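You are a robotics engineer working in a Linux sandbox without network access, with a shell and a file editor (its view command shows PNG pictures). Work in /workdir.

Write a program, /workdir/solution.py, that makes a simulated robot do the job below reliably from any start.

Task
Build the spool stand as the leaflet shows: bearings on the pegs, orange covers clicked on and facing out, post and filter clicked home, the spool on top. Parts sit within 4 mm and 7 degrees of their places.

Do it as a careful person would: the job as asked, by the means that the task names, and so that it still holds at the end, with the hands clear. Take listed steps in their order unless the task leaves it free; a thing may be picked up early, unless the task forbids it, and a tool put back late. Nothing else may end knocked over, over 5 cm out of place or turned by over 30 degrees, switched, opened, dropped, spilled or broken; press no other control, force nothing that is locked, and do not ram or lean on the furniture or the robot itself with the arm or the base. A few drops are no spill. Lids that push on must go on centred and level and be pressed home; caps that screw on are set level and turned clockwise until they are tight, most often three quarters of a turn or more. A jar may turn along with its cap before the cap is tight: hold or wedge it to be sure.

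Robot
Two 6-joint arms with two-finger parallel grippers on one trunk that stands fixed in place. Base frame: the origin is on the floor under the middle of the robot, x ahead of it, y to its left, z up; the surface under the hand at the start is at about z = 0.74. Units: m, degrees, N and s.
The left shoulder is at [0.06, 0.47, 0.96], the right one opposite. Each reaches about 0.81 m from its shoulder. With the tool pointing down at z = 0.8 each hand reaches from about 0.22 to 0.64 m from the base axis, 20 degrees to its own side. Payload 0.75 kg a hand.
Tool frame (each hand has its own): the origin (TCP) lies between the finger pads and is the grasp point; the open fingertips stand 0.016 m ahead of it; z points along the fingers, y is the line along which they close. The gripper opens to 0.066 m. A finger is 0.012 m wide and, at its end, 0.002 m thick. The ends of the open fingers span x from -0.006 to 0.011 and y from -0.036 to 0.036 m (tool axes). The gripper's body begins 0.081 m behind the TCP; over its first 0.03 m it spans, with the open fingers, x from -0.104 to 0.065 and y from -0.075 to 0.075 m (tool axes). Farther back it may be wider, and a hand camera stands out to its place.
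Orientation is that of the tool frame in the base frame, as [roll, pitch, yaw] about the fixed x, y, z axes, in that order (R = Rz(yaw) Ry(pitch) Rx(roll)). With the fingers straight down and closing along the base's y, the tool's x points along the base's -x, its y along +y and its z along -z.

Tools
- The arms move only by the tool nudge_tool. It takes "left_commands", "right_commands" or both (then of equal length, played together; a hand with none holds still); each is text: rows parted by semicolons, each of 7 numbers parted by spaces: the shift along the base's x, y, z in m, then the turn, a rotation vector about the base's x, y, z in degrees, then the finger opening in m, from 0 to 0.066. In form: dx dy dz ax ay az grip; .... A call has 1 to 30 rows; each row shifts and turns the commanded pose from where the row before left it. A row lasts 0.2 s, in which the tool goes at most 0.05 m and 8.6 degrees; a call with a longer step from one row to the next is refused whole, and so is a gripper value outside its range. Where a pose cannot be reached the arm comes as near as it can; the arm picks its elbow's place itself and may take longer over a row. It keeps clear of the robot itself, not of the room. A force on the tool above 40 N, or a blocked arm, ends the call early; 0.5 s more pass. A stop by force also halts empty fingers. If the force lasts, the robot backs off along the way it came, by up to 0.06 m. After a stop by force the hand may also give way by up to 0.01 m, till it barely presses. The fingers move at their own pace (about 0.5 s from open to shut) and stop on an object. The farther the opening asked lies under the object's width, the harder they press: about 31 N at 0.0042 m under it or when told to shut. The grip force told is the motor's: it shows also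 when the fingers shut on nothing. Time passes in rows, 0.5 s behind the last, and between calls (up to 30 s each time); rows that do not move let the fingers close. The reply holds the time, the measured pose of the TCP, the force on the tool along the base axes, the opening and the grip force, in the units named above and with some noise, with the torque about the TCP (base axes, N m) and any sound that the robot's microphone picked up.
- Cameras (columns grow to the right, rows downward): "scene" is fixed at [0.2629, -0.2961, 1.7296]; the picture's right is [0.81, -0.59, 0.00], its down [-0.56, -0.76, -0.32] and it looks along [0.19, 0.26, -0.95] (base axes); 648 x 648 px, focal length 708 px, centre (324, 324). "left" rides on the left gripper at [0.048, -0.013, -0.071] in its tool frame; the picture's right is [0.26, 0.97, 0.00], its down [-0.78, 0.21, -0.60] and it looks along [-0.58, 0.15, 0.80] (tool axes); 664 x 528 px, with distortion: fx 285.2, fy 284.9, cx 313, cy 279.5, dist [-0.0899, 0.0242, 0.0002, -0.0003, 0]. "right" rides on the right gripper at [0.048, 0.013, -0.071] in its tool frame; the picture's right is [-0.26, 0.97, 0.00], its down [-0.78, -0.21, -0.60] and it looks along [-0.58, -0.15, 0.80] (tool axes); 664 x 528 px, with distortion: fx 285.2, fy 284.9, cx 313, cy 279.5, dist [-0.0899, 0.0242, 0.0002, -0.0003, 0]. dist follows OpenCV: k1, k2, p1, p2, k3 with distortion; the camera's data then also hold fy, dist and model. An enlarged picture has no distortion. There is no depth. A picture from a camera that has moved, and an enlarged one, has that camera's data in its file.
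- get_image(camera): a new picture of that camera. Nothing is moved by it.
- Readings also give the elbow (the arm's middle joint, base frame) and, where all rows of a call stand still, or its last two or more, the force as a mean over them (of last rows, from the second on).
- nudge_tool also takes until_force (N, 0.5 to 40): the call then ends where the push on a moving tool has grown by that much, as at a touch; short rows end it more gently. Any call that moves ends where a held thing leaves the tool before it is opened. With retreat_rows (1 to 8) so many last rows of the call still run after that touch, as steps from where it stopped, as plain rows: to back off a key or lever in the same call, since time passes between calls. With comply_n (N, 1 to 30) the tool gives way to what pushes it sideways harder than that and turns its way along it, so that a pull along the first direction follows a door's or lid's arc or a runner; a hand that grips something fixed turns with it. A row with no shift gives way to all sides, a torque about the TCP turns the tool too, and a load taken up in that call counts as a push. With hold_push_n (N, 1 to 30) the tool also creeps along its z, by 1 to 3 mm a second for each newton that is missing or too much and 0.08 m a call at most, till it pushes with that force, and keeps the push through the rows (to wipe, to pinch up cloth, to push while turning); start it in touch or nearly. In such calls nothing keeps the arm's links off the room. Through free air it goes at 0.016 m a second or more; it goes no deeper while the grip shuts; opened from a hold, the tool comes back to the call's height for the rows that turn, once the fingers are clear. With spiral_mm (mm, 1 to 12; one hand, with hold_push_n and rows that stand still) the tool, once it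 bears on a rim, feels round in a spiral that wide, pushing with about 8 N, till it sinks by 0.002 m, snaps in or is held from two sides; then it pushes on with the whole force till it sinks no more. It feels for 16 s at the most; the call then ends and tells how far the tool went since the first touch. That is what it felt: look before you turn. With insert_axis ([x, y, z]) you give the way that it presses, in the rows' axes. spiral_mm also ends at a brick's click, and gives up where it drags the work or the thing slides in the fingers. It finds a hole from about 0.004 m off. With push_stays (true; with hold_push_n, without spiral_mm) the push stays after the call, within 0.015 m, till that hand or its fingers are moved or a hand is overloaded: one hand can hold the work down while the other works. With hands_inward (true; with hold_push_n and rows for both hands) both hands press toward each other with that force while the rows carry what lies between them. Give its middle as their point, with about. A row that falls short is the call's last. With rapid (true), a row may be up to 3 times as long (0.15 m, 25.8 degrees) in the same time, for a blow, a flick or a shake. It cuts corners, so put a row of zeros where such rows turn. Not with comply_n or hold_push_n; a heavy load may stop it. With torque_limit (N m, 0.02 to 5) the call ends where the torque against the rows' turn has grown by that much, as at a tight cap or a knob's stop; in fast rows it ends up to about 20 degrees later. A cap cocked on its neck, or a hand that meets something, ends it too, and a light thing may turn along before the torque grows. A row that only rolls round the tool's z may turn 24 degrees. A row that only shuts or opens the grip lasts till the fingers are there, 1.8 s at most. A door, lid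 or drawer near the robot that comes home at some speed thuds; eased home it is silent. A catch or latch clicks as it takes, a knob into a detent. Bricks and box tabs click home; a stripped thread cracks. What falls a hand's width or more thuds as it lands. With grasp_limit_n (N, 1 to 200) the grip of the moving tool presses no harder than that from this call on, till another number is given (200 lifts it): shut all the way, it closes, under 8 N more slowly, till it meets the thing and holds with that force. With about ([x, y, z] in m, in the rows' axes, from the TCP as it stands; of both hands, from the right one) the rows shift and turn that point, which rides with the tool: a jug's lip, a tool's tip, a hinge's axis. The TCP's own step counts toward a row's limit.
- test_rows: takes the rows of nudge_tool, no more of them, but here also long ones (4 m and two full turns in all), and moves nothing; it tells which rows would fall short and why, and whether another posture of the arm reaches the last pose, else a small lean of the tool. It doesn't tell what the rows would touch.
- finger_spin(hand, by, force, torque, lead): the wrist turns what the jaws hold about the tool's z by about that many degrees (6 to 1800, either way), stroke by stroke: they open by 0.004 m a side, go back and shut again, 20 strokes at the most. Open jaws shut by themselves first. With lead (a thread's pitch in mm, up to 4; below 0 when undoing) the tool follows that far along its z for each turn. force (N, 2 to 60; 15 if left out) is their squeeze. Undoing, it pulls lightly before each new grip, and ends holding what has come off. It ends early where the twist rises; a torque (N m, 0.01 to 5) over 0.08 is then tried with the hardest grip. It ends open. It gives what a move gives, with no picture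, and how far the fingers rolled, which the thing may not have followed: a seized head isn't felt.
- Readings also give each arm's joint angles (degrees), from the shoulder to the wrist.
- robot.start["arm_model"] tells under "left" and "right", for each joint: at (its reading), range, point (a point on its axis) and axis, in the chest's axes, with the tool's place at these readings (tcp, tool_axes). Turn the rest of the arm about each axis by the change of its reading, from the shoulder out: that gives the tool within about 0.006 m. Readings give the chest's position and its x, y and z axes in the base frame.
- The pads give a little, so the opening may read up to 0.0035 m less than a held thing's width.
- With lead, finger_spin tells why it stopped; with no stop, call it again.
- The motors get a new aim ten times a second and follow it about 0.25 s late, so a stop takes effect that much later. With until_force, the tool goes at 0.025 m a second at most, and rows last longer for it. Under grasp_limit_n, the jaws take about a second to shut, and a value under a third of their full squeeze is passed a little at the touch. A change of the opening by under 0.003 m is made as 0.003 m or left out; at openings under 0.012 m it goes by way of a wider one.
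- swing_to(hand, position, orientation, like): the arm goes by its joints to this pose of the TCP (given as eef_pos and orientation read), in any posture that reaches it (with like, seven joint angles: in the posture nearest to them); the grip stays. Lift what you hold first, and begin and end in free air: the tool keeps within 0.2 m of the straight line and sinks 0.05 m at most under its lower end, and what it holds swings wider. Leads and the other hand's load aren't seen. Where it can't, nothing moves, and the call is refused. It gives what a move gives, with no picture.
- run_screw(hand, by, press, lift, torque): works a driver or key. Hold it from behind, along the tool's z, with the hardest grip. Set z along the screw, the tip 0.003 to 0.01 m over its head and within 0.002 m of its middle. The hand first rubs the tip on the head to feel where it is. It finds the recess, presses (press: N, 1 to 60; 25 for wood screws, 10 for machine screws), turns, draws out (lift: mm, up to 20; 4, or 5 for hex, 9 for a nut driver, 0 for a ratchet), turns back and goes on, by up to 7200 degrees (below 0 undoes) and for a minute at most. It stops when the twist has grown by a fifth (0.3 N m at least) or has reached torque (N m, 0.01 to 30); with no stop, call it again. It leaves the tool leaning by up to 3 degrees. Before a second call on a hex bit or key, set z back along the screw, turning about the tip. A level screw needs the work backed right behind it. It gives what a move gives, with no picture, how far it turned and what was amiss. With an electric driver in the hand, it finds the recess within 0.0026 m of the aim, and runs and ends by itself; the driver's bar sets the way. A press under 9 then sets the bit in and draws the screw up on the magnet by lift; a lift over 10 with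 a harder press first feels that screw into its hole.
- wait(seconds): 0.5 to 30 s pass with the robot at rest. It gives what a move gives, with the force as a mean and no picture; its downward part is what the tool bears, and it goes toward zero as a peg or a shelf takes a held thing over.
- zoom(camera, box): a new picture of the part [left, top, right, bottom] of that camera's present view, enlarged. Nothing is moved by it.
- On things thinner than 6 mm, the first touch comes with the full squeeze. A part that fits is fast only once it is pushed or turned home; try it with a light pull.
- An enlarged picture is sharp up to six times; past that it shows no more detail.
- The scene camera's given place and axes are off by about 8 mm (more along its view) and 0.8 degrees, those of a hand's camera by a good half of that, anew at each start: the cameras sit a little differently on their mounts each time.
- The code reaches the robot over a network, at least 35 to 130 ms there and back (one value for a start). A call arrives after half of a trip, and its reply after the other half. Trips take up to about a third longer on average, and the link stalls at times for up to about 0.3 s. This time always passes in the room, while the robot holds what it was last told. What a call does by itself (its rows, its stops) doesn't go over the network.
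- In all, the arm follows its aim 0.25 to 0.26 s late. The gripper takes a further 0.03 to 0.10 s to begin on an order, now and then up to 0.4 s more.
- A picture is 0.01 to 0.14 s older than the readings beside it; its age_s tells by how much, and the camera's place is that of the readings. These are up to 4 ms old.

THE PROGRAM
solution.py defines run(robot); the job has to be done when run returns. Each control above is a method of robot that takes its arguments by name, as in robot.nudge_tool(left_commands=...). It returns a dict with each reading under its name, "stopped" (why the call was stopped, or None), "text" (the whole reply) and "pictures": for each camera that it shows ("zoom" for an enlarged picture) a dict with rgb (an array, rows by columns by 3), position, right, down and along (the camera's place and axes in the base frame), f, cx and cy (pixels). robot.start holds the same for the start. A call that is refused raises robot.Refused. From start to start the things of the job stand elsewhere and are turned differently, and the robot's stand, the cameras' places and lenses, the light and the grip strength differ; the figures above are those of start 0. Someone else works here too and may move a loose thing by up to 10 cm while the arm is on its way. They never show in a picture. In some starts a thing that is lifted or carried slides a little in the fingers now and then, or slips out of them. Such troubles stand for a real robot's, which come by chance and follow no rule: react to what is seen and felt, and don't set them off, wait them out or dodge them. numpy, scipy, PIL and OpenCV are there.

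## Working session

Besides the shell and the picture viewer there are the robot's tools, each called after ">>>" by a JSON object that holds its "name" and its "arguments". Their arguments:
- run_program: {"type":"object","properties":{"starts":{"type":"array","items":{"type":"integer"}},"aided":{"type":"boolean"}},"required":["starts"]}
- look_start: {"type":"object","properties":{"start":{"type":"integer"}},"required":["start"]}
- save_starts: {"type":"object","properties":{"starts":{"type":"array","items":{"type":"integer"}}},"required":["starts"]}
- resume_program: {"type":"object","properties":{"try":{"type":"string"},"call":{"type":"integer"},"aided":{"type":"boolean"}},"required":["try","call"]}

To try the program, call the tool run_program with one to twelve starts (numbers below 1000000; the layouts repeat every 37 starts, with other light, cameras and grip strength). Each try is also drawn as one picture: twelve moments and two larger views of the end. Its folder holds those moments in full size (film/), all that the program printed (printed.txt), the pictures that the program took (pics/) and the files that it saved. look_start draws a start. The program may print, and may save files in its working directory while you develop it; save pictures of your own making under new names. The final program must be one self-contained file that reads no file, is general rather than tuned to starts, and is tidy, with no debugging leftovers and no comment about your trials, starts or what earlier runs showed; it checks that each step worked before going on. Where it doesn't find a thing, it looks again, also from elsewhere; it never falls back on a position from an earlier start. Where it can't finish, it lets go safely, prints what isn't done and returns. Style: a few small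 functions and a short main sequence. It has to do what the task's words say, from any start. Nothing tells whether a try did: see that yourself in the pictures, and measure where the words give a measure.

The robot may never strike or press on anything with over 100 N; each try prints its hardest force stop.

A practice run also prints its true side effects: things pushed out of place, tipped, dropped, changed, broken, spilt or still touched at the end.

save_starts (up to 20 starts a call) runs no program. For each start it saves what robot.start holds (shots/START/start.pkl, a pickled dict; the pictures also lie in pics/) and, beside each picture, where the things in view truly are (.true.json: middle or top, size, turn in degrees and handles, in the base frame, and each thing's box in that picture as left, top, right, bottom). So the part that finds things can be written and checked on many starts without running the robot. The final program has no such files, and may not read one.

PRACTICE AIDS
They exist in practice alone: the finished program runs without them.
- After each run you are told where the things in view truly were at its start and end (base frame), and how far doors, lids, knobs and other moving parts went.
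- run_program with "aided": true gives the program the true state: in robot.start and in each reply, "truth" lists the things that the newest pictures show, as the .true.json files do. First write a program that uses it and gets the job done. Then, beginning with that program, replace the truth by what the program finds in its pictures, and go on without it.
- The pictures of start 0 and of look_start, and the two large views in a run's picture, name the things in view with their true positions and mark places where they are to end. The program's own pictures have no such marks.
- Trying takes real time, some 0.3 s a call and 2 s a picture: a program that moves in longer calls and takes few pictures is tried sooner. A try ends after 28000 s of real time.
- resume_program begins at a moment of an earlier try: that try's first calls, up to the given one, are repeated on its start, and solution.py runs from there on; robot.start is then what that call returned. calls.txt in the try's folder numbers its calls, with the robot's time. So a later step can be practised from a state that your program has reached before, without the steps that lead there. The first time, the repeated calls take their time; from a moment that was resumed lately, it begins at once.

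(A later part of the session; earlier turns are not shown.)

```bash
cd /workdir && cat src/d_vision.py src/f_survey.py
```

```text
# ------------------------------------------------------------------ vision

# Hue, tolerance and least chroma of each colour, where the table counts as neutral.
HUES = {'red': (26, 14, 0.12), 'orange': (52, 12, 0.14), 'wood': (85, 38, 0.035), 'green': (165, 26, 0.15),
        'teal': (206, 24, 0.13), 'grey': (250, 45, 0.025), 'purple': (290, 18, 0.12)}


def ramp(x, low, high):
    return np.clip((x - low) / (high - low), 0, 1)


class View:
    """A picture without distortion, with the pose of its camera and the fingers in front of it."""

    def __init__(self, picture, table_colour, at, mount, fingers):
        self.rgb = np.float32(picture['rgb'] / table_colour)
        self.soft = cv2.GaussianBlur(self.rgb, (0, 0), 0.7)
        self.f, self.centre = picture['f'], np.array([picture['cx'], picture['cy']]) - 0.5
        self.size = np.array(self.rgb.shape[1::-1])
        self.pose, self.mount, self.fingers = at, mount, fingers
        self.maps = {}

    def project(self, points):
        local = apply(inv(self.pose), points)
        depth = np.maximum(local[..., 2:], 1.0)
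        return self.f * local[..., :2] / depth + self.centre, depth[..., 0]

    def onto(self, pixel, height):
        """Where the ray through a pixel comes down to this height."""
        ray = self.pose[:3, :3] @ np.r_[(pixel - self.centre) / self.f, 1]
        return self.pose[:3, 3] + ray * (height - self.pose[2, 3]) / min(ray[2], -1e-3)

    def likeness(self, colour):
        """How much each pixel looks like a colour, from 0 to 1."""
        if colour not in self.maps:
            rgb = self.soft
            if colour == 'grey':
                rgb = rgb / (cv2.medianBlur(np.uint8(np.clip(rgb, 0, 1.7) * 150), 121) / 150 + 0.01)
            r, g, b = np.moveaxis(rgb / (rgb.sum(2, keepdims=True) + 0.15), 2, 0)
            chroma = (r - g) / 2 ** 0.5 + 1j * (r + g - 2 * b) / 6 ** 0.5
            lit = ramp(self.soft.max(2), 0.25, 0.4)
            if colour in HUES:
                hue, tolerance, least = HUES[colour]
                off = abs(np.angle(chroma * np.exp(-1j * np.radians(hue)), deg=True))
                like = ramp(off / tolerance, 1.3, 0.7) * ramp(abs(chroma) / least, 0.5, 1) * (lit if least < 0.1 else 1)
                like = np.maximum(like, 0.5 * self.likeness('pale')) if colour == 'wood' else like
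            elif colour in ('black', 'dark'):
                like = ramp(rgb.max(2) - 0.27 * (colour == 'dark'), 0.7, 0.4)
            elif colour == 'pale':
                like = ramp(abs(chroma), 0.14, 0.09) * lit
            elif colour in ('white', 'dull'):
                like = self.likeness('pale') * (ramp(rgb[..., 2], -0.3, 1.35) if colour == 'white' else ramp(rgb[..., 0], 1.3, 0.5))
            else:
                like = 1 - self.likeness('red') if colour == 'steel' else np.ones_like(lit)
            self.maps[colour] = np.float32(like)
        return self.maps[colour]


def sample(image, spots):
    return cv2.remap(image, np.float32(spots), None, cv2.INTER_LINEAR, borderMode=cv2.BORDER_REPLICATE)


def in_front(view, body, others):
    """Those of the others that may hide some of a body."""
    eye = view.pose[:3, 3]
    ray = body.middle - eye
    return [other for other in others for way in [other.middle - eye]
            if norm(way - ray * np.clip(way @ ray / (ray @ ray), 0, 1)) < other.shape.radius + body.shape.radius]


class Edges:
    """The edge points of a body that a view should show."""

    def __init__(self, view, body, others=()):
        self.view, self.body, shape = view, body, body.shape
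        rays = unit(apply(inv(body.pose), view.pose[:3, 3]) - shape.points)
        c1, c2 = (rays * shape.n1).sum(1), (rays * shape.n2).sum(1)
        crease = (np.minimum(c1, c2) > 0.1) & (((shape.n1 * shape.n2).sum(1) < 0.85) | shape.printed)
        index = np.flatnonzero(((c1 * c2 < 0) & ~shape.printed | crease) & (shape.colour != ''))
        self.whole = len(index)
        world = apply(body.pose, shape.points[index])
        pixel, depth = view.project(world)
        shown = ((pixel > 3) & (pixel < view.size - 4)).all(1) & (depth > 15)
        for other in {body, *in_front(view, body, [*others, Body(view.fingers, view.pose @ inv(view.mount))])}:
            back = inv(other.pose)
            shown[shown] = ~other.shape.hides(apply(back, view.pose[:3, 3]), apply(back, world[shown]))
        index, world, self.pixel = index[shown], world[shown], pixel[shown]
        self.points, self.colour, self.count = shape.points[index], shape.colour[index], len(index)
        self.border = (~crease | shape.printed)[index] & (self.colour != 'any')
        self.scale = view.f / np.median(depth[shown]) if self.count else 1.0
        self.along, outward = (unit(view.project(world + 0.1 * v[index] @ body.pose[:3, :3].T)[0] - self.pixel)
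                               for v in (shape.tangents, shape.outward))
        self.normal = self.along[:, ::-1] * [1, -1]
        self.normal *= np.where((self.normal * outward).sum(1) < 0, -1, 1)[:, None]

    def likeness(self, spots, chosen=slice(None)):
        """How much the picture has each point's own colour at that point's row of spots."""
        like = np.zeros(spots.shape[:2], np.float32)
        for colour in set(self.colour[chosen]):
            own = self.colour[chosen] == colour
            like[own] = sample(self.view.likeness(colour), spots[own])
        return like

    def contrast(self, shifts, step):
        """The mean contrast across the borders for each of some shifts across the picture."""
        chosen = np.flatnonzero(self.border)[::1 + self.border.sum() // 90]
        sides = [np.float32(self.pixel[chosen, None] + self.scale * (shifts + way * step * self.normal[chosen, None])) for way in (-1, 1)]
        inner, outer = (self.likeness(side, chosen) for side in sides)
        change = np.square(np.subtract(*(sample(self.view.soft, side) for side in sides))) @ np.ones(3, np.float32)
        least = np.where(self.colour[chosen, None] == 'steel', 0, -1)
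        return (np.maximum(inner - outer, least) + 0.5 * inner * outer * change / (change + 0.15 ** 2)).mean(0)

    def scan(self, reach):
        """Note the picture's edges within reach of each point."""
        self.step = step = max(1.0, reach * self.scale / 14)
        n = max(5, int(reach * self.scale / step)) + 4
        offsets = step * np.arange(-n, n + 1)
        spots = self.pixel[:, None] + offsets[:, None] * self.normal[:, None]
        soft = cv2.GaussianBlur(self.view.rgb, (0, 0), 0.8 * step)
        strip = np.mean([sample(soft, spots + k * step * self.along[:, None]) for k in (-1.5, 0, 1.5)], 0)
        slope = norm(strip[:, 2:] - strip[:, :-2], axis=2)
        before, peak, after = slope[:, 1:-3], slope[:, 2:-2], slope[:, 3:-1]
        self.offsets = offsets[3:-3] + step * np.clip((after - before) / (4 * peak - 2 * before - 2 * after + 1e-6), -0.5, 0.5)
        like = self.likeness(spots)
        inner, outer = like[:, :-6], like[:, 6:]
        self.strength = (peak > before) * (peak >= after) * peak ** 2 / (peak ** 2 + 0.06 ** 2) * inner * np.where(
            self.border[:, None], 1 - 0.6 * outer, 0.5 * outer)
        return self

    def match(self, width):
        """For each point: where it is, how far its edge lies off, a weight, and the direction of that."""
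        view = self.view
        world = apply(self.body.pose, self.points)
        pixel, depth = view.project(world)
        off = self.offsets - ((pixel - self.pixel) * self.normal).sum(1)[:, None]
        weights = self.strength * np.exp(-0.5 * (off / max(width * self.scale, 0.8 * self.step)) ** 2)
        total = weights.sum(1)
        slant = -((pixel - view.centre) * self.normal).sum(1) / view.f
        off = (weights * off).sum(1) / (total + 1e-9) * depth / view.f
        return world, off, total / (total + 0.25), np.c_[self.normal, slant] @ view.pose[:3, :3].T

    def found(self, strict):
        """How many of the border points lie on an edge of the picture; if strict, going by the sides on which fewest do."""
        hits = self.match(0.3)[2][self.border] > 0.4
        sides = (self.normal[self.border] @ ring(1, 0, sides=24)[:12, :2].T) ** 2
        return len(hits) * (hits @ sides / (sides.sum(0) + 1e-9)).min() if strict else hits.sum()


class Group:
    """Bodies and views that move as one; the spread is how far they may be off along and about the pivot's axes."""

    def __init__(self, members, pivot, spread):
        self.members, self.pivot, self.total = members, pivot, np.zeros(6)
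        self.prior = (np.asarray(spread, float) + 1e-4) ** -2

    def move(self, step):
        self.total = self.total + step
        shift_all(self.members, self.pivot @ moved(SAME, step) @ inv(self.pivot))

    def shift(self, way):
        self.move(np.r_[way @ self.pivot[:3, :3], 0, 0, 0])

    def slopes(self, edges, points, directions):
        """How each kind of move takes edge points along their directions, as their view sees it."""
        axes, sign = self.pivot[:3, :3], (edges.body in self.members) - (edges.view in self.members)
        return sign * np.c_[directions @ axes, np.radians(np.cross(points - self.pivot[:3, 3], directions)) @ axes]


def fit(views, bodies, groups, reach, others=()):
    """Move the groups till the bodies' edges lie on the pictures' edges; gives the matched edges."""
    prior = np.concatenate([group.prior for group in groups])
    while True:
        edges = [Edges(view, body, [*bodies, *others]) for view in views for body in bodies
                 if any((body in group.members) != (view in group.members) for group in groups)]
        edges = [e.scan(reach) for e in edges if e.count]
        for width in reach * np.array([0.6, 0.6, 0.45, 0.45, 0.3, 0.3, 0.2, 0.2]):
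            H, g = np.diag(prior), -prior * np.concatenate([group.total for group in groups])
            for e in edges:
                world, off, weight, direction = e.match(width)
                J = np.hstack([group.slopes(e, world, direction) for group in groups])
                weight = weight / (0.15 + 1.0 / e.scale + 0.3 * width) ** 2
                H += J.T @ (J * weight[:, None])
                g += J.T @ (weight * off)
            for group, step in zip(groups, np.linalg.solve(H, g).reshape(-1, 6)):
                group.move(step)
        if reach < 1.3:
            return edges
        reach /= 2


def support(edges, *bodies, doubt=5, strict=False):
    """The share of some bodies' borders that the pictures bear out."""
    own = [e for e in edges if e.body in bodies]
    return sum(e.found(strict) for e in own) / (sum(e.border.sum() for e in own) + doubt)


def merit(edges):
    """A score by which to choose between fits: it gains with each edge point that is found and loses with each other."""
    return sum((e.match(0.3)[2] - 0.35).sum() for e in edges)


def best_fit(views, body, group, starts, others):
    """Fit a body from one starting step after another till the views bear it out well, and keep the best fit."""
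    first, results = body.pose, []
    for start in starts:
        body.pose, group.total = first, np.zeros(6)
        group.move(start)
        group.shift(align(views[0], [body], 4, others)[1])
        edges = fit(views, [body], [group], 2, others)
        results.append((merit(edges) - 3 * (group.prior @ group.total ** 2) ** 0.5, support(edges, body), body.pose, group.total))
        _, share, body.pose, group.total = max(results, key=lambda r: r[0])
        if share > 0.8 - 0.013 * len(results):
            return


def align(view, bodies, reach, others=()):
    """The shift of bodies across the picture at which their colours suit it best, as (contrast, shift)."""
    edges = [e for body in bodies for e in [Edges(view, body, [*bodies, *others])] if e.border.sum() > 7]
    if not edges:
        return 0.0, np.zeros(3)
    shifts = np.stack(np.meshgrid(*[np.linspace(-reach, reach, 17)] * 2), 2).reshape(-1, 2)
    contrast = np.average([e.contrast(shifts, max(1.0, reach / 8)) for e in edges], 0, [e.border.sum() ** 0.5 for e in edges])
    best = np.argmax(contrast - 0.03 * norm(shifts, axis=1) / reach)
    return contrast[best], view.pose[:3, :2] @ shifts[best]


def ground(spot, known):
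    """How far over the table the base or the rack would hold a thing at this spot."""
    for body in known:
        own = apply(inv(body.pose), spot)
        if body.shape in SHELVES and ((body.shape.low < own) & (own < body.shape.high))[:2].all():
            return SHELVES[body.shape]
    return 0


def resting(view, kind, rests, pixel, point, known):
    """For each way of lying, the poses at all headings at which a point of a thing shows at a pixel."""
    for rest, height in itertools.product(rests, (0, *SHELVES.values())):
        own = apply(rest, point)
        spot = view.onto(pixel, own[2] + height)
        if ground(spot, known) == height:
            yield [turn(yaw * Z, spot) @ pose(spot - own) @ rest for yaw in kind.yaws]


def patches(view, kind, rests, known):
    """The resting poses of a kind at the patches of its colour that have about its size."""
    colour, point, size = kind.clue
    _, _, stats, centres = cv2.connectedComponentsWithStats(np.uint8(view.likeness(colour) > 0.5))
    for area, centre in zip(stats[1:, 4], centres[1:]):
        for guesses in resting(view, kind, rests, centre, point, known) if area > 12 else []:
            spot = apply(guesses[0], point)
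            width = area ** 0.5 * view.project(spot)[1] / view.f
            taken = any(other.shape.distance(apply(inv(other.pose), [spot]), 5) < 1 for other in known)
            if 0.45 < width / size < 1.8 and 200 < spot[0] < 850 and -780 < spot[1] < 500 and not taken:
                yield guesses


def sightings(view, kind, places, spread, known=(), count=1):
    """The matched edges of a thing for the headings at which it suits each of some places best."""
    reach = np.clip(0.5 * kind.radius, 8, kind.clue[2])
    for guesses in places:
        contrast, shifts = zip(*(align(view, [Body(kind, guess)], reach, known) for guess in guesses))
        peaks = np.flatnonzero(contrast >= np.maximum(0.1, np.maximum(np.roll(contrast, 1), np.roll(contrast, -1))))
        for k in sorted(peaks, key=lambda k: -contrast[k])[:count]:
            middle = apply(guesses[k], kind.middle)
            body = Body(kind, pose(view.onto(view.project(middle + shifts[k])[0], middle[2]) - middle) @ guesses[k])
            yield from fit([view], [body], [Group([body], pose(body.middle), spread)], max(3, kind.radius / 7), known)


# ------------------------------------------------------------------ survey

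ON_TABLE = [10, 10, 0, 0, 0, 8]
COUNTS = {BASE: 1, SPOOL: 1, RACK: 1, FRAME: 2, COVER: 2}


def landmarks(views):
    """The clear sightings in views that may be centimetres off, as (edges, thing, twin)."""
    seen = []
    for kind, count in COUNTS.items():
        found = [e for view in views for e in sightings(view, kind, patches(view, kind, kind.rests[:1], []), [20, 20, 20, 5, 5, 10])
                 if e.count > 0.6 * e.whole and angle(e.body.pose[2, :3], kind.rests[0][2, :3]) < 12]
        things = []
        for e in sorted(found, key=lambda e: -support([e], e.body)):
            if support([e], e.body) < 0.75:
                break
            alike = [(norm(gap(thing.pose, e.body.pose @ twin) * [1, 1, 0, 0, 0, 1.5]), thing, twin)
                     for thing in things for twin in kind.twins]
            distance, thing, twin = min(alike, key=lambda a: a[0], default=(np.inf, None, None))
            if distance < 60:
                seen.append((e, thing, twin))
            elif len(things) < count:
                own = e.body.pose @ inv(kind.rests[0])
                yaw = np.degrees(np.arctan2(own[1, 1], own[0, 1])) - 90
                things.append(Body(kind, pose(e.body.pose[:3, 3] * [1, 1, 0]) @ turn(yaw * Z) @ kind.rests[0]))
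                seen.append((e, things[-1], SAME))
    return seen


def calibrate(arms, views):
    """Find how far each joint is from its reading: all views have to agree on what lies where on the table."""
    marks = []
    for e, thing, twin in landmarks(views):
        world, off, weight, _ = e.match(0.3)
        pixel, depth = e.view.project(world)
        pixel += (off * e.view.f / depth)[:, None] * e.normal
        marks.append((e, thing, apply(inv(twin), e.points), pixel, 8 * weight / e.count ** 0.5))
    things = {thing: thing.pose for _, thing, *_ in marks}
    spread = np.r_[np.tile([1.0, 0.8, 0.8, 2.5, 1.5, 2.5], 2), np.tile([1, 1, 1, 0.2, 0.2, 0.2], len(views)), np.full(3 * len(things), 100)]

    def misfit(x):
        offsets, shakes, slides = np.split(x * spread, [12, 12 + 6 * len(views)])
        for arm, offset in zip(arms, offsets.reshape(2, 6)):
            arm.offsets = arm.usual_offsets = offset
        for view, shake in zip(views, shakes.reshape(-1, 6)):
            view.pose = moved(forward(view.arm.side, view.reading + view.arm.offsets) @ view.mount, shake)
        for (thing, start), (dx, dy, yaw) in zip(things.items(), slides.reshape(-1, 3)):
            thing.pose = moved(start, [dx, dy, 0, 0, 0, yaw])
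        return np.concatenate([x, *(((e.view.project(apply(thing.pose, points))[0] - pixel) * e.normal).sum(1) * weight
                                    for e, thing, points, pixel, weight in marks)])
    misfit(least_squares(misfit, np.zeros(len(spread)), loss='soft_l1', max_nfev=25).x)


def fit_all(views, body, others):
    """Fit a body on the table to all views, each of which may be a little off; gives the matched edges."""
    views = [copy.copy(view) for view in views]
    groups = [Group([view], pose(body.middle), [1, 1, 1, 0.3, 0.3, 0.3]) for view in views]
    return fit(views, [body], [Group([body], pose(body.middle), ON_TABLE), *groups], 4, others)


def confirm(views, body, others):
    """Fit a body on the table, and give the share of it that the views bear out."""
    edges = fit_all(views, body, others)
    return support(edges, body, doubt=0.5 * max([e.whole for e in edges], default=1), strict=True)


def plausible(edges, known):
    """Whether enough of a sighted thing is in view, and it neither is a known one nor lies inside one."""
    body = edges.body
    return (edges.count > 0.4 * edges.whole and all(norm(body.middle - other.middle) > 8 for other in known)
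            and clearance([body], known, 0) > -2 - body.shape.radius / 15)


def find(views, kind, rests, known):
    """The things of a kind that the views show, as (support, body), best first."""
    found = [(confirm(views, e.body, known), e.body) for view in views
             for e in sightings(view, kind, patches(view, kind, rests, known), ON_TABLE, known)
             if support([e], e.body) > 0.25 and plausible(e, known)]
    best = []
    for share, body in sorted(found, key=lambda f: -f[0]):
        if all(norm((body.middle - other.middle)[:2]) > 15 for _, other in best):
            best.append((share, body))
    return best


def recognise(close, views, body, known):
    """From an enlarged view of something that was found, and the others: how it lies, as (support, body)."""
    kind = body.shape
    places = resting(close, kind, kind.rests, close.project(body.middle)[0], kind.middle, known)
    seen = [e for e in sightings(close, kind, places, ON_TABLE, known, 3) if plausible(e, known)]
    fits = [fit_all([close, *views], e.body, known) for e in sorted(seen, key=lambda e: -merit([e]))[:3]]
    best = max(filter(None, fits), key=merit, default=None)
    return (support(best[:1], best[0].body, strict=True), best[0].body) if best else (0.0, body)
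```

```bash
cd /workdir && cat src/e_kin.py src/g_plan.py src/h_arm.py
```

```text
# -------------------------------------------------------------- kinematics

LIMITS = np.array([[-175, 175], [-100, 68], [27, 172], [-165, 165], [10, 118], [-165, 165]], float)
UPPER_ARM, ELBOW_BEND, FOREARM, HAND = 305.94, 11.31, 300.0, 199.8
WEIGHTS, GIVE = np.array([0, 0, 2.08, 0, -0.41, 0, 1]) / 1.745, np.array([0, 0.17, 0.2, 0.21, 0.03, 0])
TOOL = pose(HAND * X, np.c_[-Z, Y, X])


def shoulder(side):
    """The side is 1 for the right arm and -1 for the left."""
    return np.array([59.7, -470.0 * side, 960.2])


def links(side, q):
    """The poses of an arm's six links and of its tool."""
    steps = [pose(shoulder(side)) @ turn(side * q[0] * Z), turn(q[1] * Y), pose([60, 0, 300]) @ turn((q[2] - 90) * Y),
             turn(side * q[3] * X), pose(FOREARM * X) @ turn(q[4] * Y), turn(side * q[5] * X), TOOL]
    return list(itertools.accumulate(steps, np.matmul))


def forward(side, q):
    return links(side, q)[-1]


def backward(side, T):
    """The joint angles for a tool pose, with the elbow up; nearly stretched out if it is too far."""
    wrist = T[:3, 3] - HAND * T[:3, 2] - shoulder(side)
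    d, a, b = min(norm(wrist), 600.5), UPPER_ARM, FOREARM
    heading = np.degrees(np.arctan2(wrist[1], wrist[0]))
    rise, near, bend = np.degrees(np.arccos(np.clip(
        [unit(wrist)[2], (a * a + d * d - b * b) / (2 * a * d), (a * a + b * b - d * d) / (2 * a * b)], -1, 1)))
    R = (turn(heading * Z) @ turn((rise - near - bend + 90) * Y))[:3, :3].T @ T[:3, :3] @ TOOL[:3, :3].T
    wrist = [side * np.arctan2(R[1, 0], -R[2, 0]), np.arccos(np.clip(R[0, 0], -1, 1)), side * np.arctan2(R[0, 1], R[0, 2])]
    return np.r_[side * heading, rise - near - ELBOW_BEND, 180 + ELBOW_BEND - bend, np.degrees(wrist)]


def sag(side, q):
    """How far the arm's weight pulls each joint from its aim."""
    heights = np.array([[link[2, 3] for link in links(side, q + step)] for step in np.eye(7, 6)]) @ WEIGHTS
    return GIVE * (heights[6] - heights[:6])


def strain(side, T):
    """A cost that grows as a tool pose takes the joints to their limits."""
    q = backward(side, T)
    slack = np.minimum(q - LIMITS[:, 0], LIMITS[:, 1] - q)
    return np.exp(-slack / 12).sum() + (q[3] / 150) ** 2 + (q[5] / 300) ** 2 if slack.min() > 0 else np.inf


# ---------------------------------------------------------------- planning

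NEAREST = 345  # Nothing is put nearer to the robot than this, for the table ends a little nearer.


class Trouble(Exception):
    """A step has not worked."""


def hand(T, opening):
    return [Body(fingers(round(opening)), T), Body(PALM, T)]


def backed(T, distance):
    return T @ pose(-distance * Z)


def bottom(bodies):
    return min(apply(body.pose, body.shape.corners)[:, 2].min() for body in bodies)


def room(bodies, obstacles, limit):
    """How far bodies stay from the table and the obstacles, at most the limit."""
    return clearance(bodies, obstacles, min(limit, bottom(bodies) - TABLE))


def hidden(part, eye, others):
    """The share of a part that other bodies hide from an eye."""
    points = apply(part.pose, part.shape.skin[::1 + len(part.shape.skin) // 60])
    return np.any([other.shape.hides(apply(inv(other.pose), eye), apply(inv(other.pose), points)) for other in others], 0).mean()


def crowding(free):
    return 6 * np.exp(-free / 1.5) if free > 1.0 else np.inf


def cheapest(options, extra_cost, count, slack=0.0):
    """The best few of (cost, option), with an extra cost that is only worked out where it can matter."""
    best = []
    for cost, option in sorted(options, key=lambda o: o[0])[:3000]:
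        if cost + slack >= (best[-1][0] if len(best) == count else np.inf):
            break
        cost += extra_cost(option)
        if cost < np.inf:
            best = sorted([*best, (cost, option)], key=lambda o: o[0])[:count]
    return best


def choose(ranked, purpose):
    """The first of some (cost, option)."""
    if not ranked or ranked[0][0] == np.inf:
        raise Trouble(f'there is no way to {purpose}')
    return ranked[0][1]


class Grasp:
    """A pose of the tool in a part's axes and the part's width there; closing may twist the part."""

    def __init__(self, tool, width, twist=0, plain=None):
        self.tool, self.width, self.twist, self.plain = tool, width, twist, tool if plain is None else plain
        self.original = self
        self.opening = 66 if twist else min(66, width + 12)

    def on(self, part):
        T = part.pose @ self.tool
        return turn(self.twist * Z, (T @ PADS)[:3, 3]) @ T

    def twin(self, twin):
        grasp = Grasp(twin @ self.tool, self.width, 0, twin @ self.plain)
        grasp.original = self
        return grasp

    def slipped(self, tool):
        return Grasp(tool, self.width, 0, self.plain)

    def squared(self):
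        """The nearest tool pose at which both pads lie flat on the part."""
        pads, axis = self.tool @ PADS, self.plain[:3, 1]
        z, at = pads[:3, 2], pads[:3, 3]
        return facing(z - axis * (z @ axis), axis, at - axis * ((at - self.plain[:3, 3]) @ axis)) @ inv(PADS)


@functools.cache
def grasps(kind):
    """All (cost, grasp) in which the hand touches a part with its fingertips alone."""
    found = {}
    for (point, axis, width), sign, swing, depth in itertools.product(kind.pinches, (1, -1), range(0, 360, 15), kind.depths):
        tool = pose(point) @ turn(swing * axis) @ facing(X if axis[2] > 0.5 else Z, sign * axis) @ pose([-3.6, 0, depth - 16])
        if clearance(hand(tool, width + 8), [Body(kind, SAME)], 4) > 3.3:
            edge_on = kind is BEARING and max(0, 3 - 6 * abs(unit(apply(tool, EYE))[2]))
            for grasp in map(Grasp(tool, width).twin, kind.twins):
                found[tuple((grasp.tool + 0.0123).round(1).flat)] = 1.5 / (depth + 1) + edge_on, grasp
    return list(found.values())


def posture(side, T):
    """A cost of a tool pose near the table, least with the fingers straight down and the joints at ease."""
    return (angle(T[:3, 2], -Z) / 45) ** 2 + strain(side, T) if T[2, 2] < -0.45 else np.inf


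def unsteadiness(side, T):
    """A cost of fine work with the arm stretched or the wrist nearly straight."""
    return max(0, norm((T[:3, 3] - shoulder(side))[:2]) - 600) / 40 + max(0, 40 - backward(side, T)[4]) / 15


def access(side, T, opening, obstacles):
    """The cost of bringing a hand to a pose along its fingers."""
    free = min(room(hand(backed(T, distance), opening), obstacles, 6) for distance in (0, 10, 30))
    return crowding(free) + 0.3 * strain(side, backed(T, 50))


def picks(side, part, choices, obstacles):
    """The best of the (cost, grasp) to pick a part up; closing on its flat sides may twist it into line."""
    options = [(cost + posture(side, grasp.on(part)) + abs(twist) / 5, grasp)
               for cost, plain in choices if abs((part.pose @ plain.tool)[2, 1]) < 0.75
               for twist in (range(-30, 31, 15) if part.shape in (FRAME, COVER) and abs((plain.tool @ PADS)[0, 3]) < 20 else [0])
               for grasp in [Grasp(plain.tool, plain.width, twist)]]

    def extra_cost(grasp):
        T = grasp.on(part)
        closing = [Body(fingers(round(width)), T) for width in np.arange(grasp.width, grasp.opening, 8)]
        return (access(side, T, grasp.opening, obstacles) + crowding(clearance(hand(T, grasp.opening), [part], 6))
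                + (np.inf if clearance(closing, obstacles, 1) < 0.5 else 0))
    return cheapest(options, extra_cost, 120, 0.5)


def drags(part, obstacles):
    """The best (cost, (side, tool pose, way)) to drag a part with the shut fingertips on top of it."""
    options = []
    for (point, *_), side, lean, roll in itertools.product(part.shape.pinches, (1, -1), (0, 15, 25, 35, 45, 55), range(0, 360, 45)):
        spot = apply(part.pose, point)
        while part.shape.distance(apply(inv(part.pose), [spot]), 3) < 3:
            spot += Z
        outward = unit((spot - shoulder(side)) * [1, 1, 0])
        T = facing(np.tan(np.radians(lean)) * outward - Z, outward, spot) @ turn(roll * Z) @ pose([-3.6, 0, -16])
        cost = posture(side, T) if spot[2] < TABLE + 55 else np.inf
        options += [(cost + norm((spot + way)[:2] - [400, -250 * side]) / 20, (side, T, way))
                    for way in np.r_[ring(70, 0, sides=12), ring(35, 0, sides=12)] if way[0] > min(-1, NEAREST - part.middle[0])]

    def extra_cost(option):
        side, T, way = option
        free = [clearance([Body(part.shape, step @ part.pose), *hand(step @ T, 0)], obstacles, 30)
                for share in (0.3, 0.6, 1) for step in [pose(share * way + 2 * Z)]]
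        return access(side, backed(T, 4), 0, [part, *obstacles]) + crowding(min(free)) + (30 - free[-1]) / 5 + strain(side, pose(way) @ T)
    return cheapest(options, extra_cost, 1)


def free_spots(side, kind, grasp, obstacles):
    """The best (cost, tool pose) to put a part on the table, as nearly at rest as the grasp allows."""
    own, options = inv(grasp.tool), []
    for pitch, yaw in itertools.product(range(-60, 61, 15), range(-90, 91, 45)):
        T = turn(yaw * Z) @ turn(pitch * Y) @ facing(-Z, Y)
        foot, lowest = bottom([Body(kind, T @ own)]), bottom([Body(kind, T @ own), *hand(T, 66)])
        tilt = min(angle((T @ own @ twin)[2, :3], rest[2, :3]) + 5 * k for k, rest in enumerate(kind.rests) for twin in kind.twins)
        for x, y in itertools.product(range(NEAREST, 560, 30), range(-420, 300, 30)):
            spot = pose([x, y, TABLE + 2 - lowest] - apply(T @ own, kind.middle) * [1, 1, 0]) @ T
            options.append((posture(side, spot) + (tilt + foot - lowest) / 10 + np.hypot(x - 400, y) / 200, spot))
    return cheapest(options, lambda T: crowding(clearance([Body(kind, T @ own), *hand(T, 66)], obstacles, 80) / 10), 1)


def placings(side, holds, seat, obstacles, count):
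    """The best of the (cost, grasp) to put a part into its seat."""
    def extra_cost(grasp):
        start, end = (seat.goal(out) @ grasp.tool for out in (seat.depth + 8, seat.stop))
        return (access(side, end, grasp.width + 6, obstacles) + 0.3 * strain(side, start) + unsteadiness(side, end)
                + crowding(room(hand(start, grasp.width) + hand(end, grasp.width), obstacles, 6)))
    return cheapest([(cost + posture(side, seat.goal() @ grasp.tool), grasp) for cost, grasp in holds], extra_cost, count, 0.3)


def meeting(kind, side, first, second, obstacles):
    """The cost and the part's pose for a hand-over from the arm on this side."""
    sharing = crowding(clearance(hand(first.tool, first.opening), hand(second.tool, second.opening), 9) - 2)
    if sharing == np.inf:
        return np.inf, None
    sharing += 4 * hidden(Body(kind, SAME), apply(backed(second.tool, 25), EYE), hand(first.tool, first.width))
    a, b = first.tool[:3, 2], second.tool[:3, 2]
    own = facing(a + b + 0.01 * first.tool[:3, 0], side * (a - b), (first.tool[:3, 3] + second.tool[:3, 3]) / 2)
    options = []
    for at, pitch, yaw in itertools.product([(400, 30, 890), (380, 0, 960)], range(-60, 61, 30), (-25, 0, 25)):
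        P = pose(at) @ turn(yaw * Z) @ turn(pitch * Y) @ facing(-Z, Y) @ inv(own)
        options.append((strain(side, P @ first.tool) + strain(-side, P @ second.tool) + (pitch / 90) ** 2 + (at[2] - 890) / 100, P))
    best = cheapest(options, lambda P: crowding(
        room([Body(kind, P), *hand(P @ first.tool, 66), *hand(P @ second.tool, 66)], obstacles, 30) - 20), 1)
    return (sharing + best[0][0] / 3, best[0][1]) if best else (np.inf, None)


def hand_over_cost(kind, side, holds, takes, obstacles, later=lambda grasp: 0.0):
    """The cost and the two grasps of the best hand-over between two lists of (cost, grasp)."""
    between = np.degrees(np.arccos(0.99999 * np.inner(*([grasp.tool[:3, 2] for _, grasp in them] for them in (holds, takes)))))
    costs = np.add.outer([cost for cost, _ in holds], [cost for cost, _ in takes]) + 2 + ((between - 130) / 60) ** 2
    options = [(costs[i, j], (holds[i][1], takes[j][1])) for i, j in zip(*np.nonzero(between > 80))]

    def extra_cost(pair):
        cost = meeting(kind, side, *pair, obstacles)[0]
        return cost + later(pair[1].original) if cost < np.inf else cost
    return (cheapest(options, extra_cost, 1, 0.7) or [(np.inf, (None, None))])[0]


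def route(holds, choices, seat, obstacles):
    """From lists of (cost, grasp) for each side: the side and grasp that lead to a seat most easily.

    The third value is the grasp with which the other hand has to take over, or None.
    """
    kind, found = seat.kind, [(np.inf, None)]
    holds = {side: own for side, own in holds.items() if own}
    for side, own in holds.items():
        alike = {grasp.twin(twin): (cost, grasp) for cost, grasp in own for twin in kind.twins}
        for cost, best in placings(side, [(cost, twin) for twin, (cost, _) in alike.items()], seat, obstacles, 1):
            found.append((cost, (side, alike[best][1], None)))
    if min(cost for cost, _ in found) < 5:
        return min(found, key=lambda o: o[0])
    last = {side: [(cost, grasp.twin(twin)) for cost, grasp in placings(side, choices, seat, obstacles, 10)
                   for twin in kind.twins] for side in (1, -1)}
    for side, own in holds.items():
        if last[-side]:
            cost, pair = hand_over_cost(kind, side, own[:40], last[-side], obstacles)
            found.append((cost, (side, *pair)))
    for side, own in holds.items():
        if last[side] and min(cost for cost, _ in found) > (least := last[side][0][0] + 2.5) + own[0][0] + 4:
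            cost, pair = hand_over_cost(kind, side, own[:5], choices, obstacles, functools.cache(
                lambda grasp: hand_over_cost(kind, -side, [(0, grasp)], last[side], obstacles)[0] - least))
            found.append((cost + least, (side, *pair)))
    return min(found, key=lambda o: o[0])


class Seat:
    """Where a kind of part belongs on another; it goes in against that one's z axis.

    Measured from home, the part first touches at depth, is surely in at bite, and is let go at stop.
    play is how far it may shift and turn in there.
    """

    def __init__(self, kind, on, at, depth=0, bite=0, stop=0, play=(0.2, 0.2, 2, 1, 1, 1)):
        self.kind, self.on, self.at = kind, on, at
        self.depth, self.bite, self.stop, self.play = depth, bite, stop, play
        self.part, self.done, self.tried, self.drags = None, False, [], 0

    def choices(self):
        """The (cost, grasp) for its part, dearer where they are like ones that have been tried in vain."""
        costs, choices = zip(*grasps(self.kind))
        tools = np.array([grasp.tool for grasp in choices])
        for grasp in self.tried:
            apart = np.min([norm((tools - twin @ grasp.tool) * [60, 60, 60, 1], axis=(1, 2)) for twin in self.kind.twins], 0)
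            costs += np.exp(-apart / 40)
        return list(zip(costs, choices))

    def goal(self, out=0.0):
        return self.on.part.pose @ pose(out * Z) @ self.at

    def miss(self, part):
        """How far a part stands out of this seat, and how far it is off to the side where it has to go in."""
        off = gap(self.at, inv(self.on.part.pose) @ part.pose)
        reach = {FRAME: 25, COVER: 40, POST: 8, FILTER: 6, SPOOL: 45}.get(self.kind, 0)
        matters = (0.75, 0.3, 0.75) if self.kind is SPOOL else 1  # The spool rolls into place by itself.
        return off[2], norm(np.r_[off[:2], reach * np.radians(off[5])] * matters)


def leaflet_steps(base):
    frames = [Seat(FRAME, base, facing(s * X, Z, (9.75 * s, 0, 49.5)), 18, 3, 0, (0.7, 0.7, 1, 2.5, 0.7, 1)) for s in (1, -1)]
    rollers = [seat for frame in frames for seat in [
        *(Seat(BEARING, frame, pose((x, 0, 10.5)), 13.5, 12.4, 10) for x in (-40, 40)), Seat(COVER, frame, pose(15.45 * Z), 5, 2.1, 1)]]
    post = Seat(POST, base, pose((0, -96.3, 15.4)), 14, 11)
    return [*frames, *rollers, post, Seat(FILTER, post, pose(58 * Z), 10.5, 7.5), Seat(SPOOL, base, facing(X, Z, (0, 0, 119.9)), 4, 2, 0, [2] * 6)]


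def hardest_step(at, obstacles):
    """The cost of the seat that is hardest to reach with the base at this pose."""
    base = Seat(BASE, None, SAME)
    base.part = Body(BASE, at)
    bodies, costs = [base.part, *obstacles], []
    for seat in leaflet_steps(base):
        costs.append(min((cost for side in (1, -1) for cost, _ in placings(side, grasps(seat.kind), seat, bodies, 1)), default=99))
        seat.part = Body(seat.kind, seat.goal())
        bodies.append(seat.part)
    return max(costs)


def handy_place(base, obstacles):
    """Where the base should stand: where it is, or up to 32 mm from there if that brings its seats within reach."""
    if hardest_step(base.pose, obstacles) < 4:
        return base.pose
    options = []
    for way, yaw in itertools.product([0 * X, *ring(32, 0, sides=8)], (0, -15, 15)):
        T = pose(way) @ turn(yaw * Z, base.middle) @ base.pose
        options.append((crowding(clearance([Body(BASE, T)], obstacles, 50) / 5) + abs(yaw) / 50, T))
    best = cheapest(options, lambda T: hardest_step(T, obstacles), 1)
    return best[0][1] if best else base.pose


# -------------------------------------------------------------------- arms

# How far each joint's aim has to lead it before it moves, and how far a move of it then scatters.
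PLAY = np.array([0.15, 0.8, 0.4, 0.16, 0.18, 0.12])
SCATTER = np.array([0.1, 0.13, 0.2, 0.13, 0.2, 0.2])
# Degrees that each joint gives per N m.
SOFTNESS = np.array([1.3, 0.22, 0.25, 0.6, 0.45, 1.0])
DETOURS = [(0, 0), (0, 40), (0, 90), (0, 160), (120, 40), (0, 240)]


class Arm:
    """One arm with its gripper and camera. Poses and joint angles are the true ones, as far as known."""

    def __init__(self, cell, name, side):
        self.cell, self.name, self.side = cell, name, side
        self.offsets = self.usual_offsets = np.zeros(6)
        self.held = self.grasp = self.picked_at = self.table_colour = None
        self.opening, self.doubt = 66, 1.0
        self.read(cell.robot.start)
        self.aim = self.reading - sag(side, self.q)
        self.lens = {key: value for key, value in cell.robot.start['pictures'][name].items() if key != 'rgb'}
        self.mount = inv(self.pose) @ facing(self.lens['along'], self.lens['down'], 1000 * self.lens['position'])

    def read(self, reply):
        axes = Rotation.from_euler('xyz', reply[self.name + '_orientation'], degrees=True).as_matrix()
        self.reading = backward(self.side, pose(1000 * np.array(reply[self.name + '_eef_pos']), axes))
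        self.width, self.force = 1000 * reply[self.name + '_width'], np.array(reply[self.name + '_ft_force'])
        if self.held:
            self.held.pose = self.pose @ inv(self.grasp.tool)

    @property
    def q(self):
        return self.reading + self.offsets

    @property
    def pose(self):
        return forward(self.side, self.q)

    @property
    def other(self):
        return next(arm for arm in self.cell.arms if arm is not self)

    def correct(self, seen):
        """Take over the tool's pose as it was seen; that holds till the arm travels on."""
        self.offsets, self.doubt = backward(self.side, seen) - self.reading, 0.25
        if self.held:
            self.grasp = self.grasp.slipped(inv(self.held.pose) @ self.pose)

    def bodies(self, q=None):
        """Hand, forearm and what is held, now or at other joint angles."""
        chain = links(self.side, self.q if q is None else q)
        load = [Body(self.held.shape, chain[-1] @ inv(self.grasp.tool))] if self.held else []
        return [*hand(chain[-1], self.width), Body(WRIST, chain[3]), *load]

    def send(self, aims, rest=1):
        """Lead the motors' aim through these joint angles; gives the last reply."""
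        rows = []
        for aim in aims:
            for q in np.linspace(self.aim, aim, int(abs(aim - self.aim).max() / 4) + 2)[1:]:
                step = gap(forward(self.side, self.aim), forward(self.side, q))
                parts = int(max(norm(step[:3]) / 45, norm(step[3:]) / 8)) + 1
                rows += [step / parts] * parts
                self.aim = q
        rows = [' '.join(f'{v:.6f}' for v in (*row[:3] / 1000, *row[3:], self.opening / 1000)) for row in rows + [np.zeros(6)] * rest]
        for k in range(0, len(rows), 30):
            reply = self.cell.robot.nudge_tool(**{self.name + '_commands': ';'.join(rows[k:k + 30])})
            for arm in self.cell.arms:
                arm.read(reply)
            self.cell.snaps += any(sound in reply['text'] for sound in ('snap', 'click'))
            if reply['stopped'] or 'out of reach' in reply['text']:
                self.aim = self.reading - sag(self.side, self.q)
                raise Trouble(f'the {self.name} arm fell short: {reply["stopped"] or "out of reach"}')
        if self.held and abs(self.width + 1 - self.grasp.width) > 4:
            raise Trouble(f'the {self.held.shape.name} has slipped in the {self.name} hand')
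        return reply

    def follow(self, stops, learn=1.0):
        """Go through these joint angles, leading each joint by its play, and learn from the miss."""
        aims, q = [], self.q
        for stop in stops:
            lead = PLAY * np.sign(np.round(stop - q, 2))
            aims += [q + lead, stop + lead]
            q = stop
        reply = self.send([aim - self.offsets - sag(self.side, aim) for aim in aims])
        self.aim = self.aim + learn * (lead != 0) * np.clip(self.q - q, -3, 3)
        return reply

    def slide(self, goal, learn=0.6):
        """Take the tool to a pose on a straight line."""
        start, step = self.pose, gap(self.pose, goal)
        n = int(max(norm(step[:3]) / 30, norm(step[3:]) / 10)) + 1
        return self.follow([backward(self.side, moved(start, step * (k + 1) / n)) for k in range(n)], learn)

    def settle(self, goal, tolerance, tries=8, spot=SAME, weights=np.diag([1, 1, 1, 0.6, 0.6, 0.6]), learn=0.4):
        """Bring a spot that rides with the tool close to a pose, each time with as few joints as will do."""
        for _ in range(tries):
            miss = weights @ gap(self.pose @ spot, goal)
            if norm(miss) < tolerance or miss[2] < 0 and self.force[2] > 20:
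                break
            J = weights @ np.array([gap(self.pose @ spot, forward(self.side, self.q + 0.01 * e) @ spot) for e in np.eye(6)]).T / 0.01
            options = []
            for used in itertools.product((0, 1), repeat=6):
                step = np.linalg.solve((J * used).T @ (J * used) + 0.05 * np.eye(6), (J * used).T @ miss)
                left = norm(miss - J @ step)
                options.append((left > 0.6 * norm(miss), left ** 2 + norm(J * used * SCATTER) ** 2, step))
            self.follow([self.q + min(options, key=lambda o: o[:2])[2]], learn)

    def bear_down(self, goal, spot, force):
        """Keep the tool at a pose and lead each joint so that a spot that rides with it presses straight down."""
        q = backward(self.side, goal)
        heights = np.array([(forward(self.side, q + step) @ spot)[2, 3] for step in np.eye(7, 6)])
        torques = force * np.degrees(heights[6] - heights[:6]) / 1000
        self.send([q - self.offsets - sag(self.side, q) + SOFTNESS * torques + PLAY * np.clip(torques, -1, 1)])

    def travel(self, goal):
        """Take the tool to a pose through free air, over what is in the way."""
        obstacles = self.cell.obstacles(self.held) + self.other.bodies()
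        ends = self.q, backward(self.side, goal)
        at_ends = min(free - 0.3 * abs(free) - 1 for q in ends for free in [room(self.bodies(q), obstacles, 40)])
        for margin, detours in itertools.product((25, 12), sorted(itertools.product(DETOURS, repeat=2), key=np.sum)):
            between = [np.clip(backward(self.side, pose([0, -self.side * aside, up]) @ T), *LIMITS.T)
                       for (aside, up), T in zip(detours, (self.pose, goal)) if up]
            stops = [ends[0], *between, ends[1]]
            path = np.vstack([np.linspace(a, b, int(norm((b - a) * [1, 1, 1, 0.4, 0.4, 0.25]) / 1.5) + 2) for a, b in zip(stops, stops[1:])])
            if all(room(self.bodies(q), obstacles, 30) >= min(margin, at_ends) for q in np.r_[path[3::7], path]):
                self.offsets, self.doubt = self.usual_offsets, 1.0
                return self.follow(stops[1:])
        raise Trouble(f'the {self.name} arm has no free way')

    def grip(self, opening):
        self.opening = opening
        return self.send([], rest=3)

    def picture(self, points=None):
        """An undistorted picture, enlarged on some points."""
        frame = [0, 0, 664, 528]
        if points is not None:
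            local = apply(inv(self.pose @ self.mount), points)
            rays = np.clip(local[:, :2] / np.maximum(local[:, 2:], 10), -1.3, 1.3)
            r2 = (rays ** 2).sum(1, keepdims=True)
            pixels = self.lens['f'] * rays * (1 + self.lens['dist'][0] * r2 + self.lens['dist'][1] * r2 ** 2)
            middle = np.clip((pixels.min(0) + pixels.max(0)) / 2 + [self.lens['cx'], self.lens['cy']], 40, [624, 488])
            half = np.maximum(np.ptp(pixels, axis=0) / 2 + 4, 55)
            frame = np.clip(np.r_[middle - half, middle + half], 0, frame[2:] * 2).astype(int).tolist()
        return self.cell.robot.zoom(camera=self.name, box=frame)['pictures']['zoom']

    def learn_camera(self, pictures):
        """Learn the camera's tint from the table, and its true place from the open fingers."""
        self.table_colour = np.median(np.vstack([picture['rgb'][20:200].reshape(-1, 3) for picture in pictures[:2]]), 0)
        views = [View(picture, self.table_colour, self.mount, inv(self.mount), fingers(66)) for picture in pictures]
        own = Body(fingers(round(self.width)), SAME)
        own.pose = pose(align(views[0], [own], 14)[1])
        fit(views, [own], [Group([own], SAME, [6, 6, 6, 0.4, 0.4, 0.4])], 6)
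        self.mount = inv(own.pose) @ self.mount

    def view(self, picture, reading):
        at = forward(self.side, reading + self.offsets) @ self.mount
        view = View(picture, self.table_colour, at, self.mount, fingers(round(self.width)))
        view.arm, view.reading = self, reading
        return view

    def look(self, points=None):
        return self.view(self.picture(points), self.reading)
```

```bash
cd /workdir && cat src/i_cell.py src/k_main.py
```

```text
# -------------------------------------------------------------------- cell

STOCK = {BASE: 1, SPOOL: 1, LEAFLET: 1, RACK: 1, FRAME: 2, COVER: 2, FILTER: 1, BEARING: 4, POST: 1}
CARRIERS = {SPOOL: CHOCK, HELD_POST: HOLDER}
POSTS = [(330, 130, 1020), (280, 170, 980, -10), (420, 110, 980, 30), (400, 320, 1060, 30), (310, 380, 1000)]
FAR_POSTS = [(380, 0, 1000, 10), (520, 220, 1000, 20), (450, 520, 1020, 20), (270, 520, 1000, -5)]
# How a part may have slid or turned between the pads, as steps along and about the tool's axes, the likelier ones first.
SLIPS = [sign * size * np.eye(6)[axis] for axis, size in [
    (4, 8), (4, 16), (2, 4), (0, 5), (5, 9), (3, 9), (4, 27), (4, 40), (4, 55), (4, 70)] for sign in (1, -1)]


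def looking_down(side, x, y, z, pitch=3):
    return pose([x, -side * y, z]) @ turn(-pitch * Y) @ facing(-Z, Y)


def around(body, margin):
    return apply(body.pose, box(*zip(body.shape.low - margin, body.shape.high + margin)))


def fit_load(arm, views, others):
    """Find how the held part sits in the fingers, even if it has slipped; gives the group in which it may move on."""
    part, pads = arm.held, arm.pose @ PADS
    last = gap(SAME, inv(PADS) @ inv(arm.grasp.tool) @ arm.grasp.squared() @ PADS)
    part.pose = arm.pose @ inv(arm.grasp.squared())
    group = Group([part], pads, [2, 0.3, 2, 0.7, 6, 0.7])
    best_fit(views, part, group, [last, *SLIPS], others)
    return group


class Cell:
    """The robot and what it knows of the things on the table."""

    def __init__(self, robot):
        self.robot = robot
        self.arms = [Arm(self, 'left', -1), Arm(self, 'right', 1)]
        self.things, self.snaps = [], 0
        self.neighbour = Body(NEIGHBOUR, SAME)
        self.base = Seat(BASE, None, SAME)
        self.seats = leaflet_steps(self.base)

    def arm(self, side):
        return self.arms[side > 0]

    def obstacles(self, *apart_from):
        return [body for body in [*self.things, PEDESTAL, self.neighbour] if body not in apart_from]

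    def stand(self):
        """The base and all that is on it."""
        return [seat.part for seat in [self.base, *self.seats] if seat.part]

    def park(self, arm):
        spot = looking_down(arm.side, 290, 400, 1040)
        if norm(gap(arm.pose, spot)) > 15:
            arm.opening = arm.opening if arm.held else 66
            arm.travel(spot)

    def look_round(self, arm, posts):
        """Views of the table from one hand; the first ones also show its camera's tint and true place."""
        shots = []
        for post in posts:
            arm.travel(looking_down(arm.side, *post))
            shots.append((arm.picture(), arm.reading))
        if arm.table_colour is None:
            arm.learn_camera([picture for picture, _ in shots])
        self.park(arm)
        return [arm.view(picture, reading) for picture, reading in shots]

    def survey(self, farther=False):
        """Look over the whole table and bring the list of things up to date."""
        for arm in self.arms:
            self.park(arm)
        views = [view for arm in self.arms for view in self.look_round(arm, POSTS + FAR_POSTS * farther)]
        if not any(seat.tried for seat in self.seats):
            calibrate(self.arms, views)
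        if self.base.part:
            self.follow_stand(views)
        if any(arm.held for arm in self.arms):
            return
        for body in self.loose(*STOCK):
            if body.shape is not LEAFLET and confirm(views, body, self.things) < body.shape.sure:
                self.things.remove(body)
        for usual, kind in itertools.product((True, False), STOCK):
            if self.missing(kind) and (usual or kind.pinches):
                self.search(views, kind, usual)
        self.base.part = self.base.part or next(iter(self.loose(BASE)), None)
        self.neighbour.pose = pose(max([self.neighbour.pose[1, 3], *(body.middle[1] for body in self.things)]) * Y)

    def follow_stand(self, views):
        """Find the base again; what is on it goes with it."""
        base, *parts = self.stand()
        before = base.pose
        if confirm(views, base, self.things) < BASE.sure:
            base.pose = next((body.pose for share, body in find(views, BASE, BASE.rests, [PEDESTAL]) if share > BASE.sure), before)
        shift_all(parts, base.pose @ inv(before))

    def missing(self, kind):
        return STOCK[kind] - sum(body.shape is kind for body in self.things)

    def look_closer(self, views, body):
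        """An enlarged view of a thing from the post that showed it best."""
        best = max((Edges(view, body, self.things) for view in views), key=lambda e: e.scale * (e.count / (e.whole + 1)) ** 2).view
        self.park(best.arm.other)
        best.arm.travel(best.pose @ inv(best.mount))
        return best.arm.look(around(body, 20))

    def search(self, views, kind, usual):
        """Note the missing things of a kind that lie in the usual way, or else in any way; small ones get a closer look."""
        sought = HELD_POST if usual and kind is POST else kind

        def known():
            return [body for body in self.obstacles(self.neighbour) if body.shape is not CARRIERS.get(sought)]
        for share, body in find(views, sought, sought.rests[:1 if usual else None], known())[:self.missing(kind) + 2]:
            if self.missing(kind) and sought.radius < 70:
                close, body = recognise(self.look_closer(views, body), views, body, known())
                share = (share + close) / 2
            if self.missing(kind) and share > max(0.4, sought.sure):
                self.note(body, usual)

    def note(self, body, usual):
        if usual and body.shape in CARRIERS:
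            carrier = CARRIERS[body.shape]
            at = body.pose if carrier is HOLDER else facing(Z, body.pose[:3, 2], [*body.pose[:2, 3], TABLE])
            self.things = [thing for thing in self.things if thing.shape is not carrier] + [Body(carrier, at)]
        self.things.append(Body(POST, body.pose @ pose(5.5 * Z)) if body.shape is HELD_POST else body)

    def loose(self, *kinds):
        taken = self.stand() + [arm.held for arm in self.arms]
        return [body for body in self.things if body.shape in kinds and body not in taken]

    def forget(self, part):
        if part in self.loose(*STOCK):
            self.things.remove(part)

    def observe(self, eyes, groups, points, reach):
        """Look at some points with one or both hands, and correct the groups, the hands and what they hold."""
        views = [arm.look(points) for arm in eyes]
        tips = [Body(view.fingers, arm.pose) for arm, view in zip(eyes, views)]
        loads = [arm.held for arm in eyes if arm.held]
        bodies = [*dict.fromkeys(body for group in groups for body in group.members), *loads]
        palms = {arm: Body(PALM, arm.pose) for arm in self.arms}
        others = [*self.obstacles(*bodies), *tips, *palms.values()]
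        for arm, view in zip(eyes, views):
            if arm.held:
                groups = [*groups, fit_load(arm, [view, *(other for other in views if other is not view and reach < 5)], others)]
        for arm, view, tip in zip(eyes, views, tips):
            own = [body for body in (view, tip, palms[arm], arm.held) if body]
            groups = [*groups, Group(own, arm.pose, arm.doubt * np.array([5, 5, 5, 2, 2, 2]))]
            for width in (reach, 8) if reach > 16 else [reach]:
                groups[-1].shift(-align(view, [body for body in bodies if body not in own], width, bodies + others)[1])
        edges = fit(views, bodies + tips * (reach < 5), groups, min(reach, 5), others)
        for arm, tip in zip(eyes, tips):
            arm.correct(tip.pose)
        return edges


# -------------------------------------------------------------------- main

def mount(cell, seat):
    """Do what is left to do for one seat."""
    if not seat.part:
        arm = fetch(cell, seat)
        place(arm, seat)
        check_seated(arm, seat)
    if seat.kind is BEARING:
        squeeze_bearing(cell, seat)
    if seat.kind is COVER:
        squeeze_cover(cell, seat)
    if seat.kind is not FRAME:
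        seat.part.pose = seat.goal()
    seat.done = True


def free_hands(cell, keep):
    """Take the hands clear after a trouble; a part stays in a hand only if it is to be kept and sits well."""
    for arm in sorted(cell.arms, key=lambda arm: bool(arm.held)):
        with contextlib.suppress(Trouble):
            arm.grip(arm.opening)
        if not arm.held or arm.width < 3 or arm.other.held:
            let_go(arm, arm.width + 12 if arm.opening == 0 else arm.opening)
            continue
        arm.grasp.width = arm.width + 1
        arm.slide(pose(40 * Z) @ arm.pose)
        with contextlib.suppress(Trouble):
            if keep:
                check_hold(arm)
                continue
        set_down(arm)


def persist(cell, step, *subjects, tries=10):
    """Try a step till it works, with a fresh look over the table after each failure."""
    for attempt in range(tries):
        try:
            if attempt:
                free_hands(cell, keep=attempt % 3)
                cell.survey(farther=any(map(cell.missing, STOCK)))
            step(cell, *subjects)
            return True
        except (Trouble, cell.robot.Refused) as trouble:
            print(f'Trying again: {trouble}.')
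    return False


def take_stock(cell):
    if not cell.things:
        cell.survey()
    for kind in filter(cell.missing, STOCK):
        raise Trouble(f'a {kind.name} is not in sight')


def run(robot):
    cell = Cell(robot)
    persist(cell, take_stock, tries=3)
    if cell.base.part:
        persist(cell, slide_base, handy_place(cell.base.part, cell.obstacles(cell.base.part)), tries=3)
        all(persist(cell, mount, seat) for seat in cell.seats if not seat.done)
    with contextlib.suppress(Trouble, robot.Refused):
        if any(arm.held for arm in cell.arms):
            free_hands(cell, keep=False)
    for arm in cell.arms:
        with contextlib.suppress(Trouble, robot.Refused):
            cell.park(arm)
    left = [seat.kind.name for seat in cell.seats if not seat.done]
    print(f'Not done: {", ".join(left)}.' if left else 'The spool stand is built.')
```

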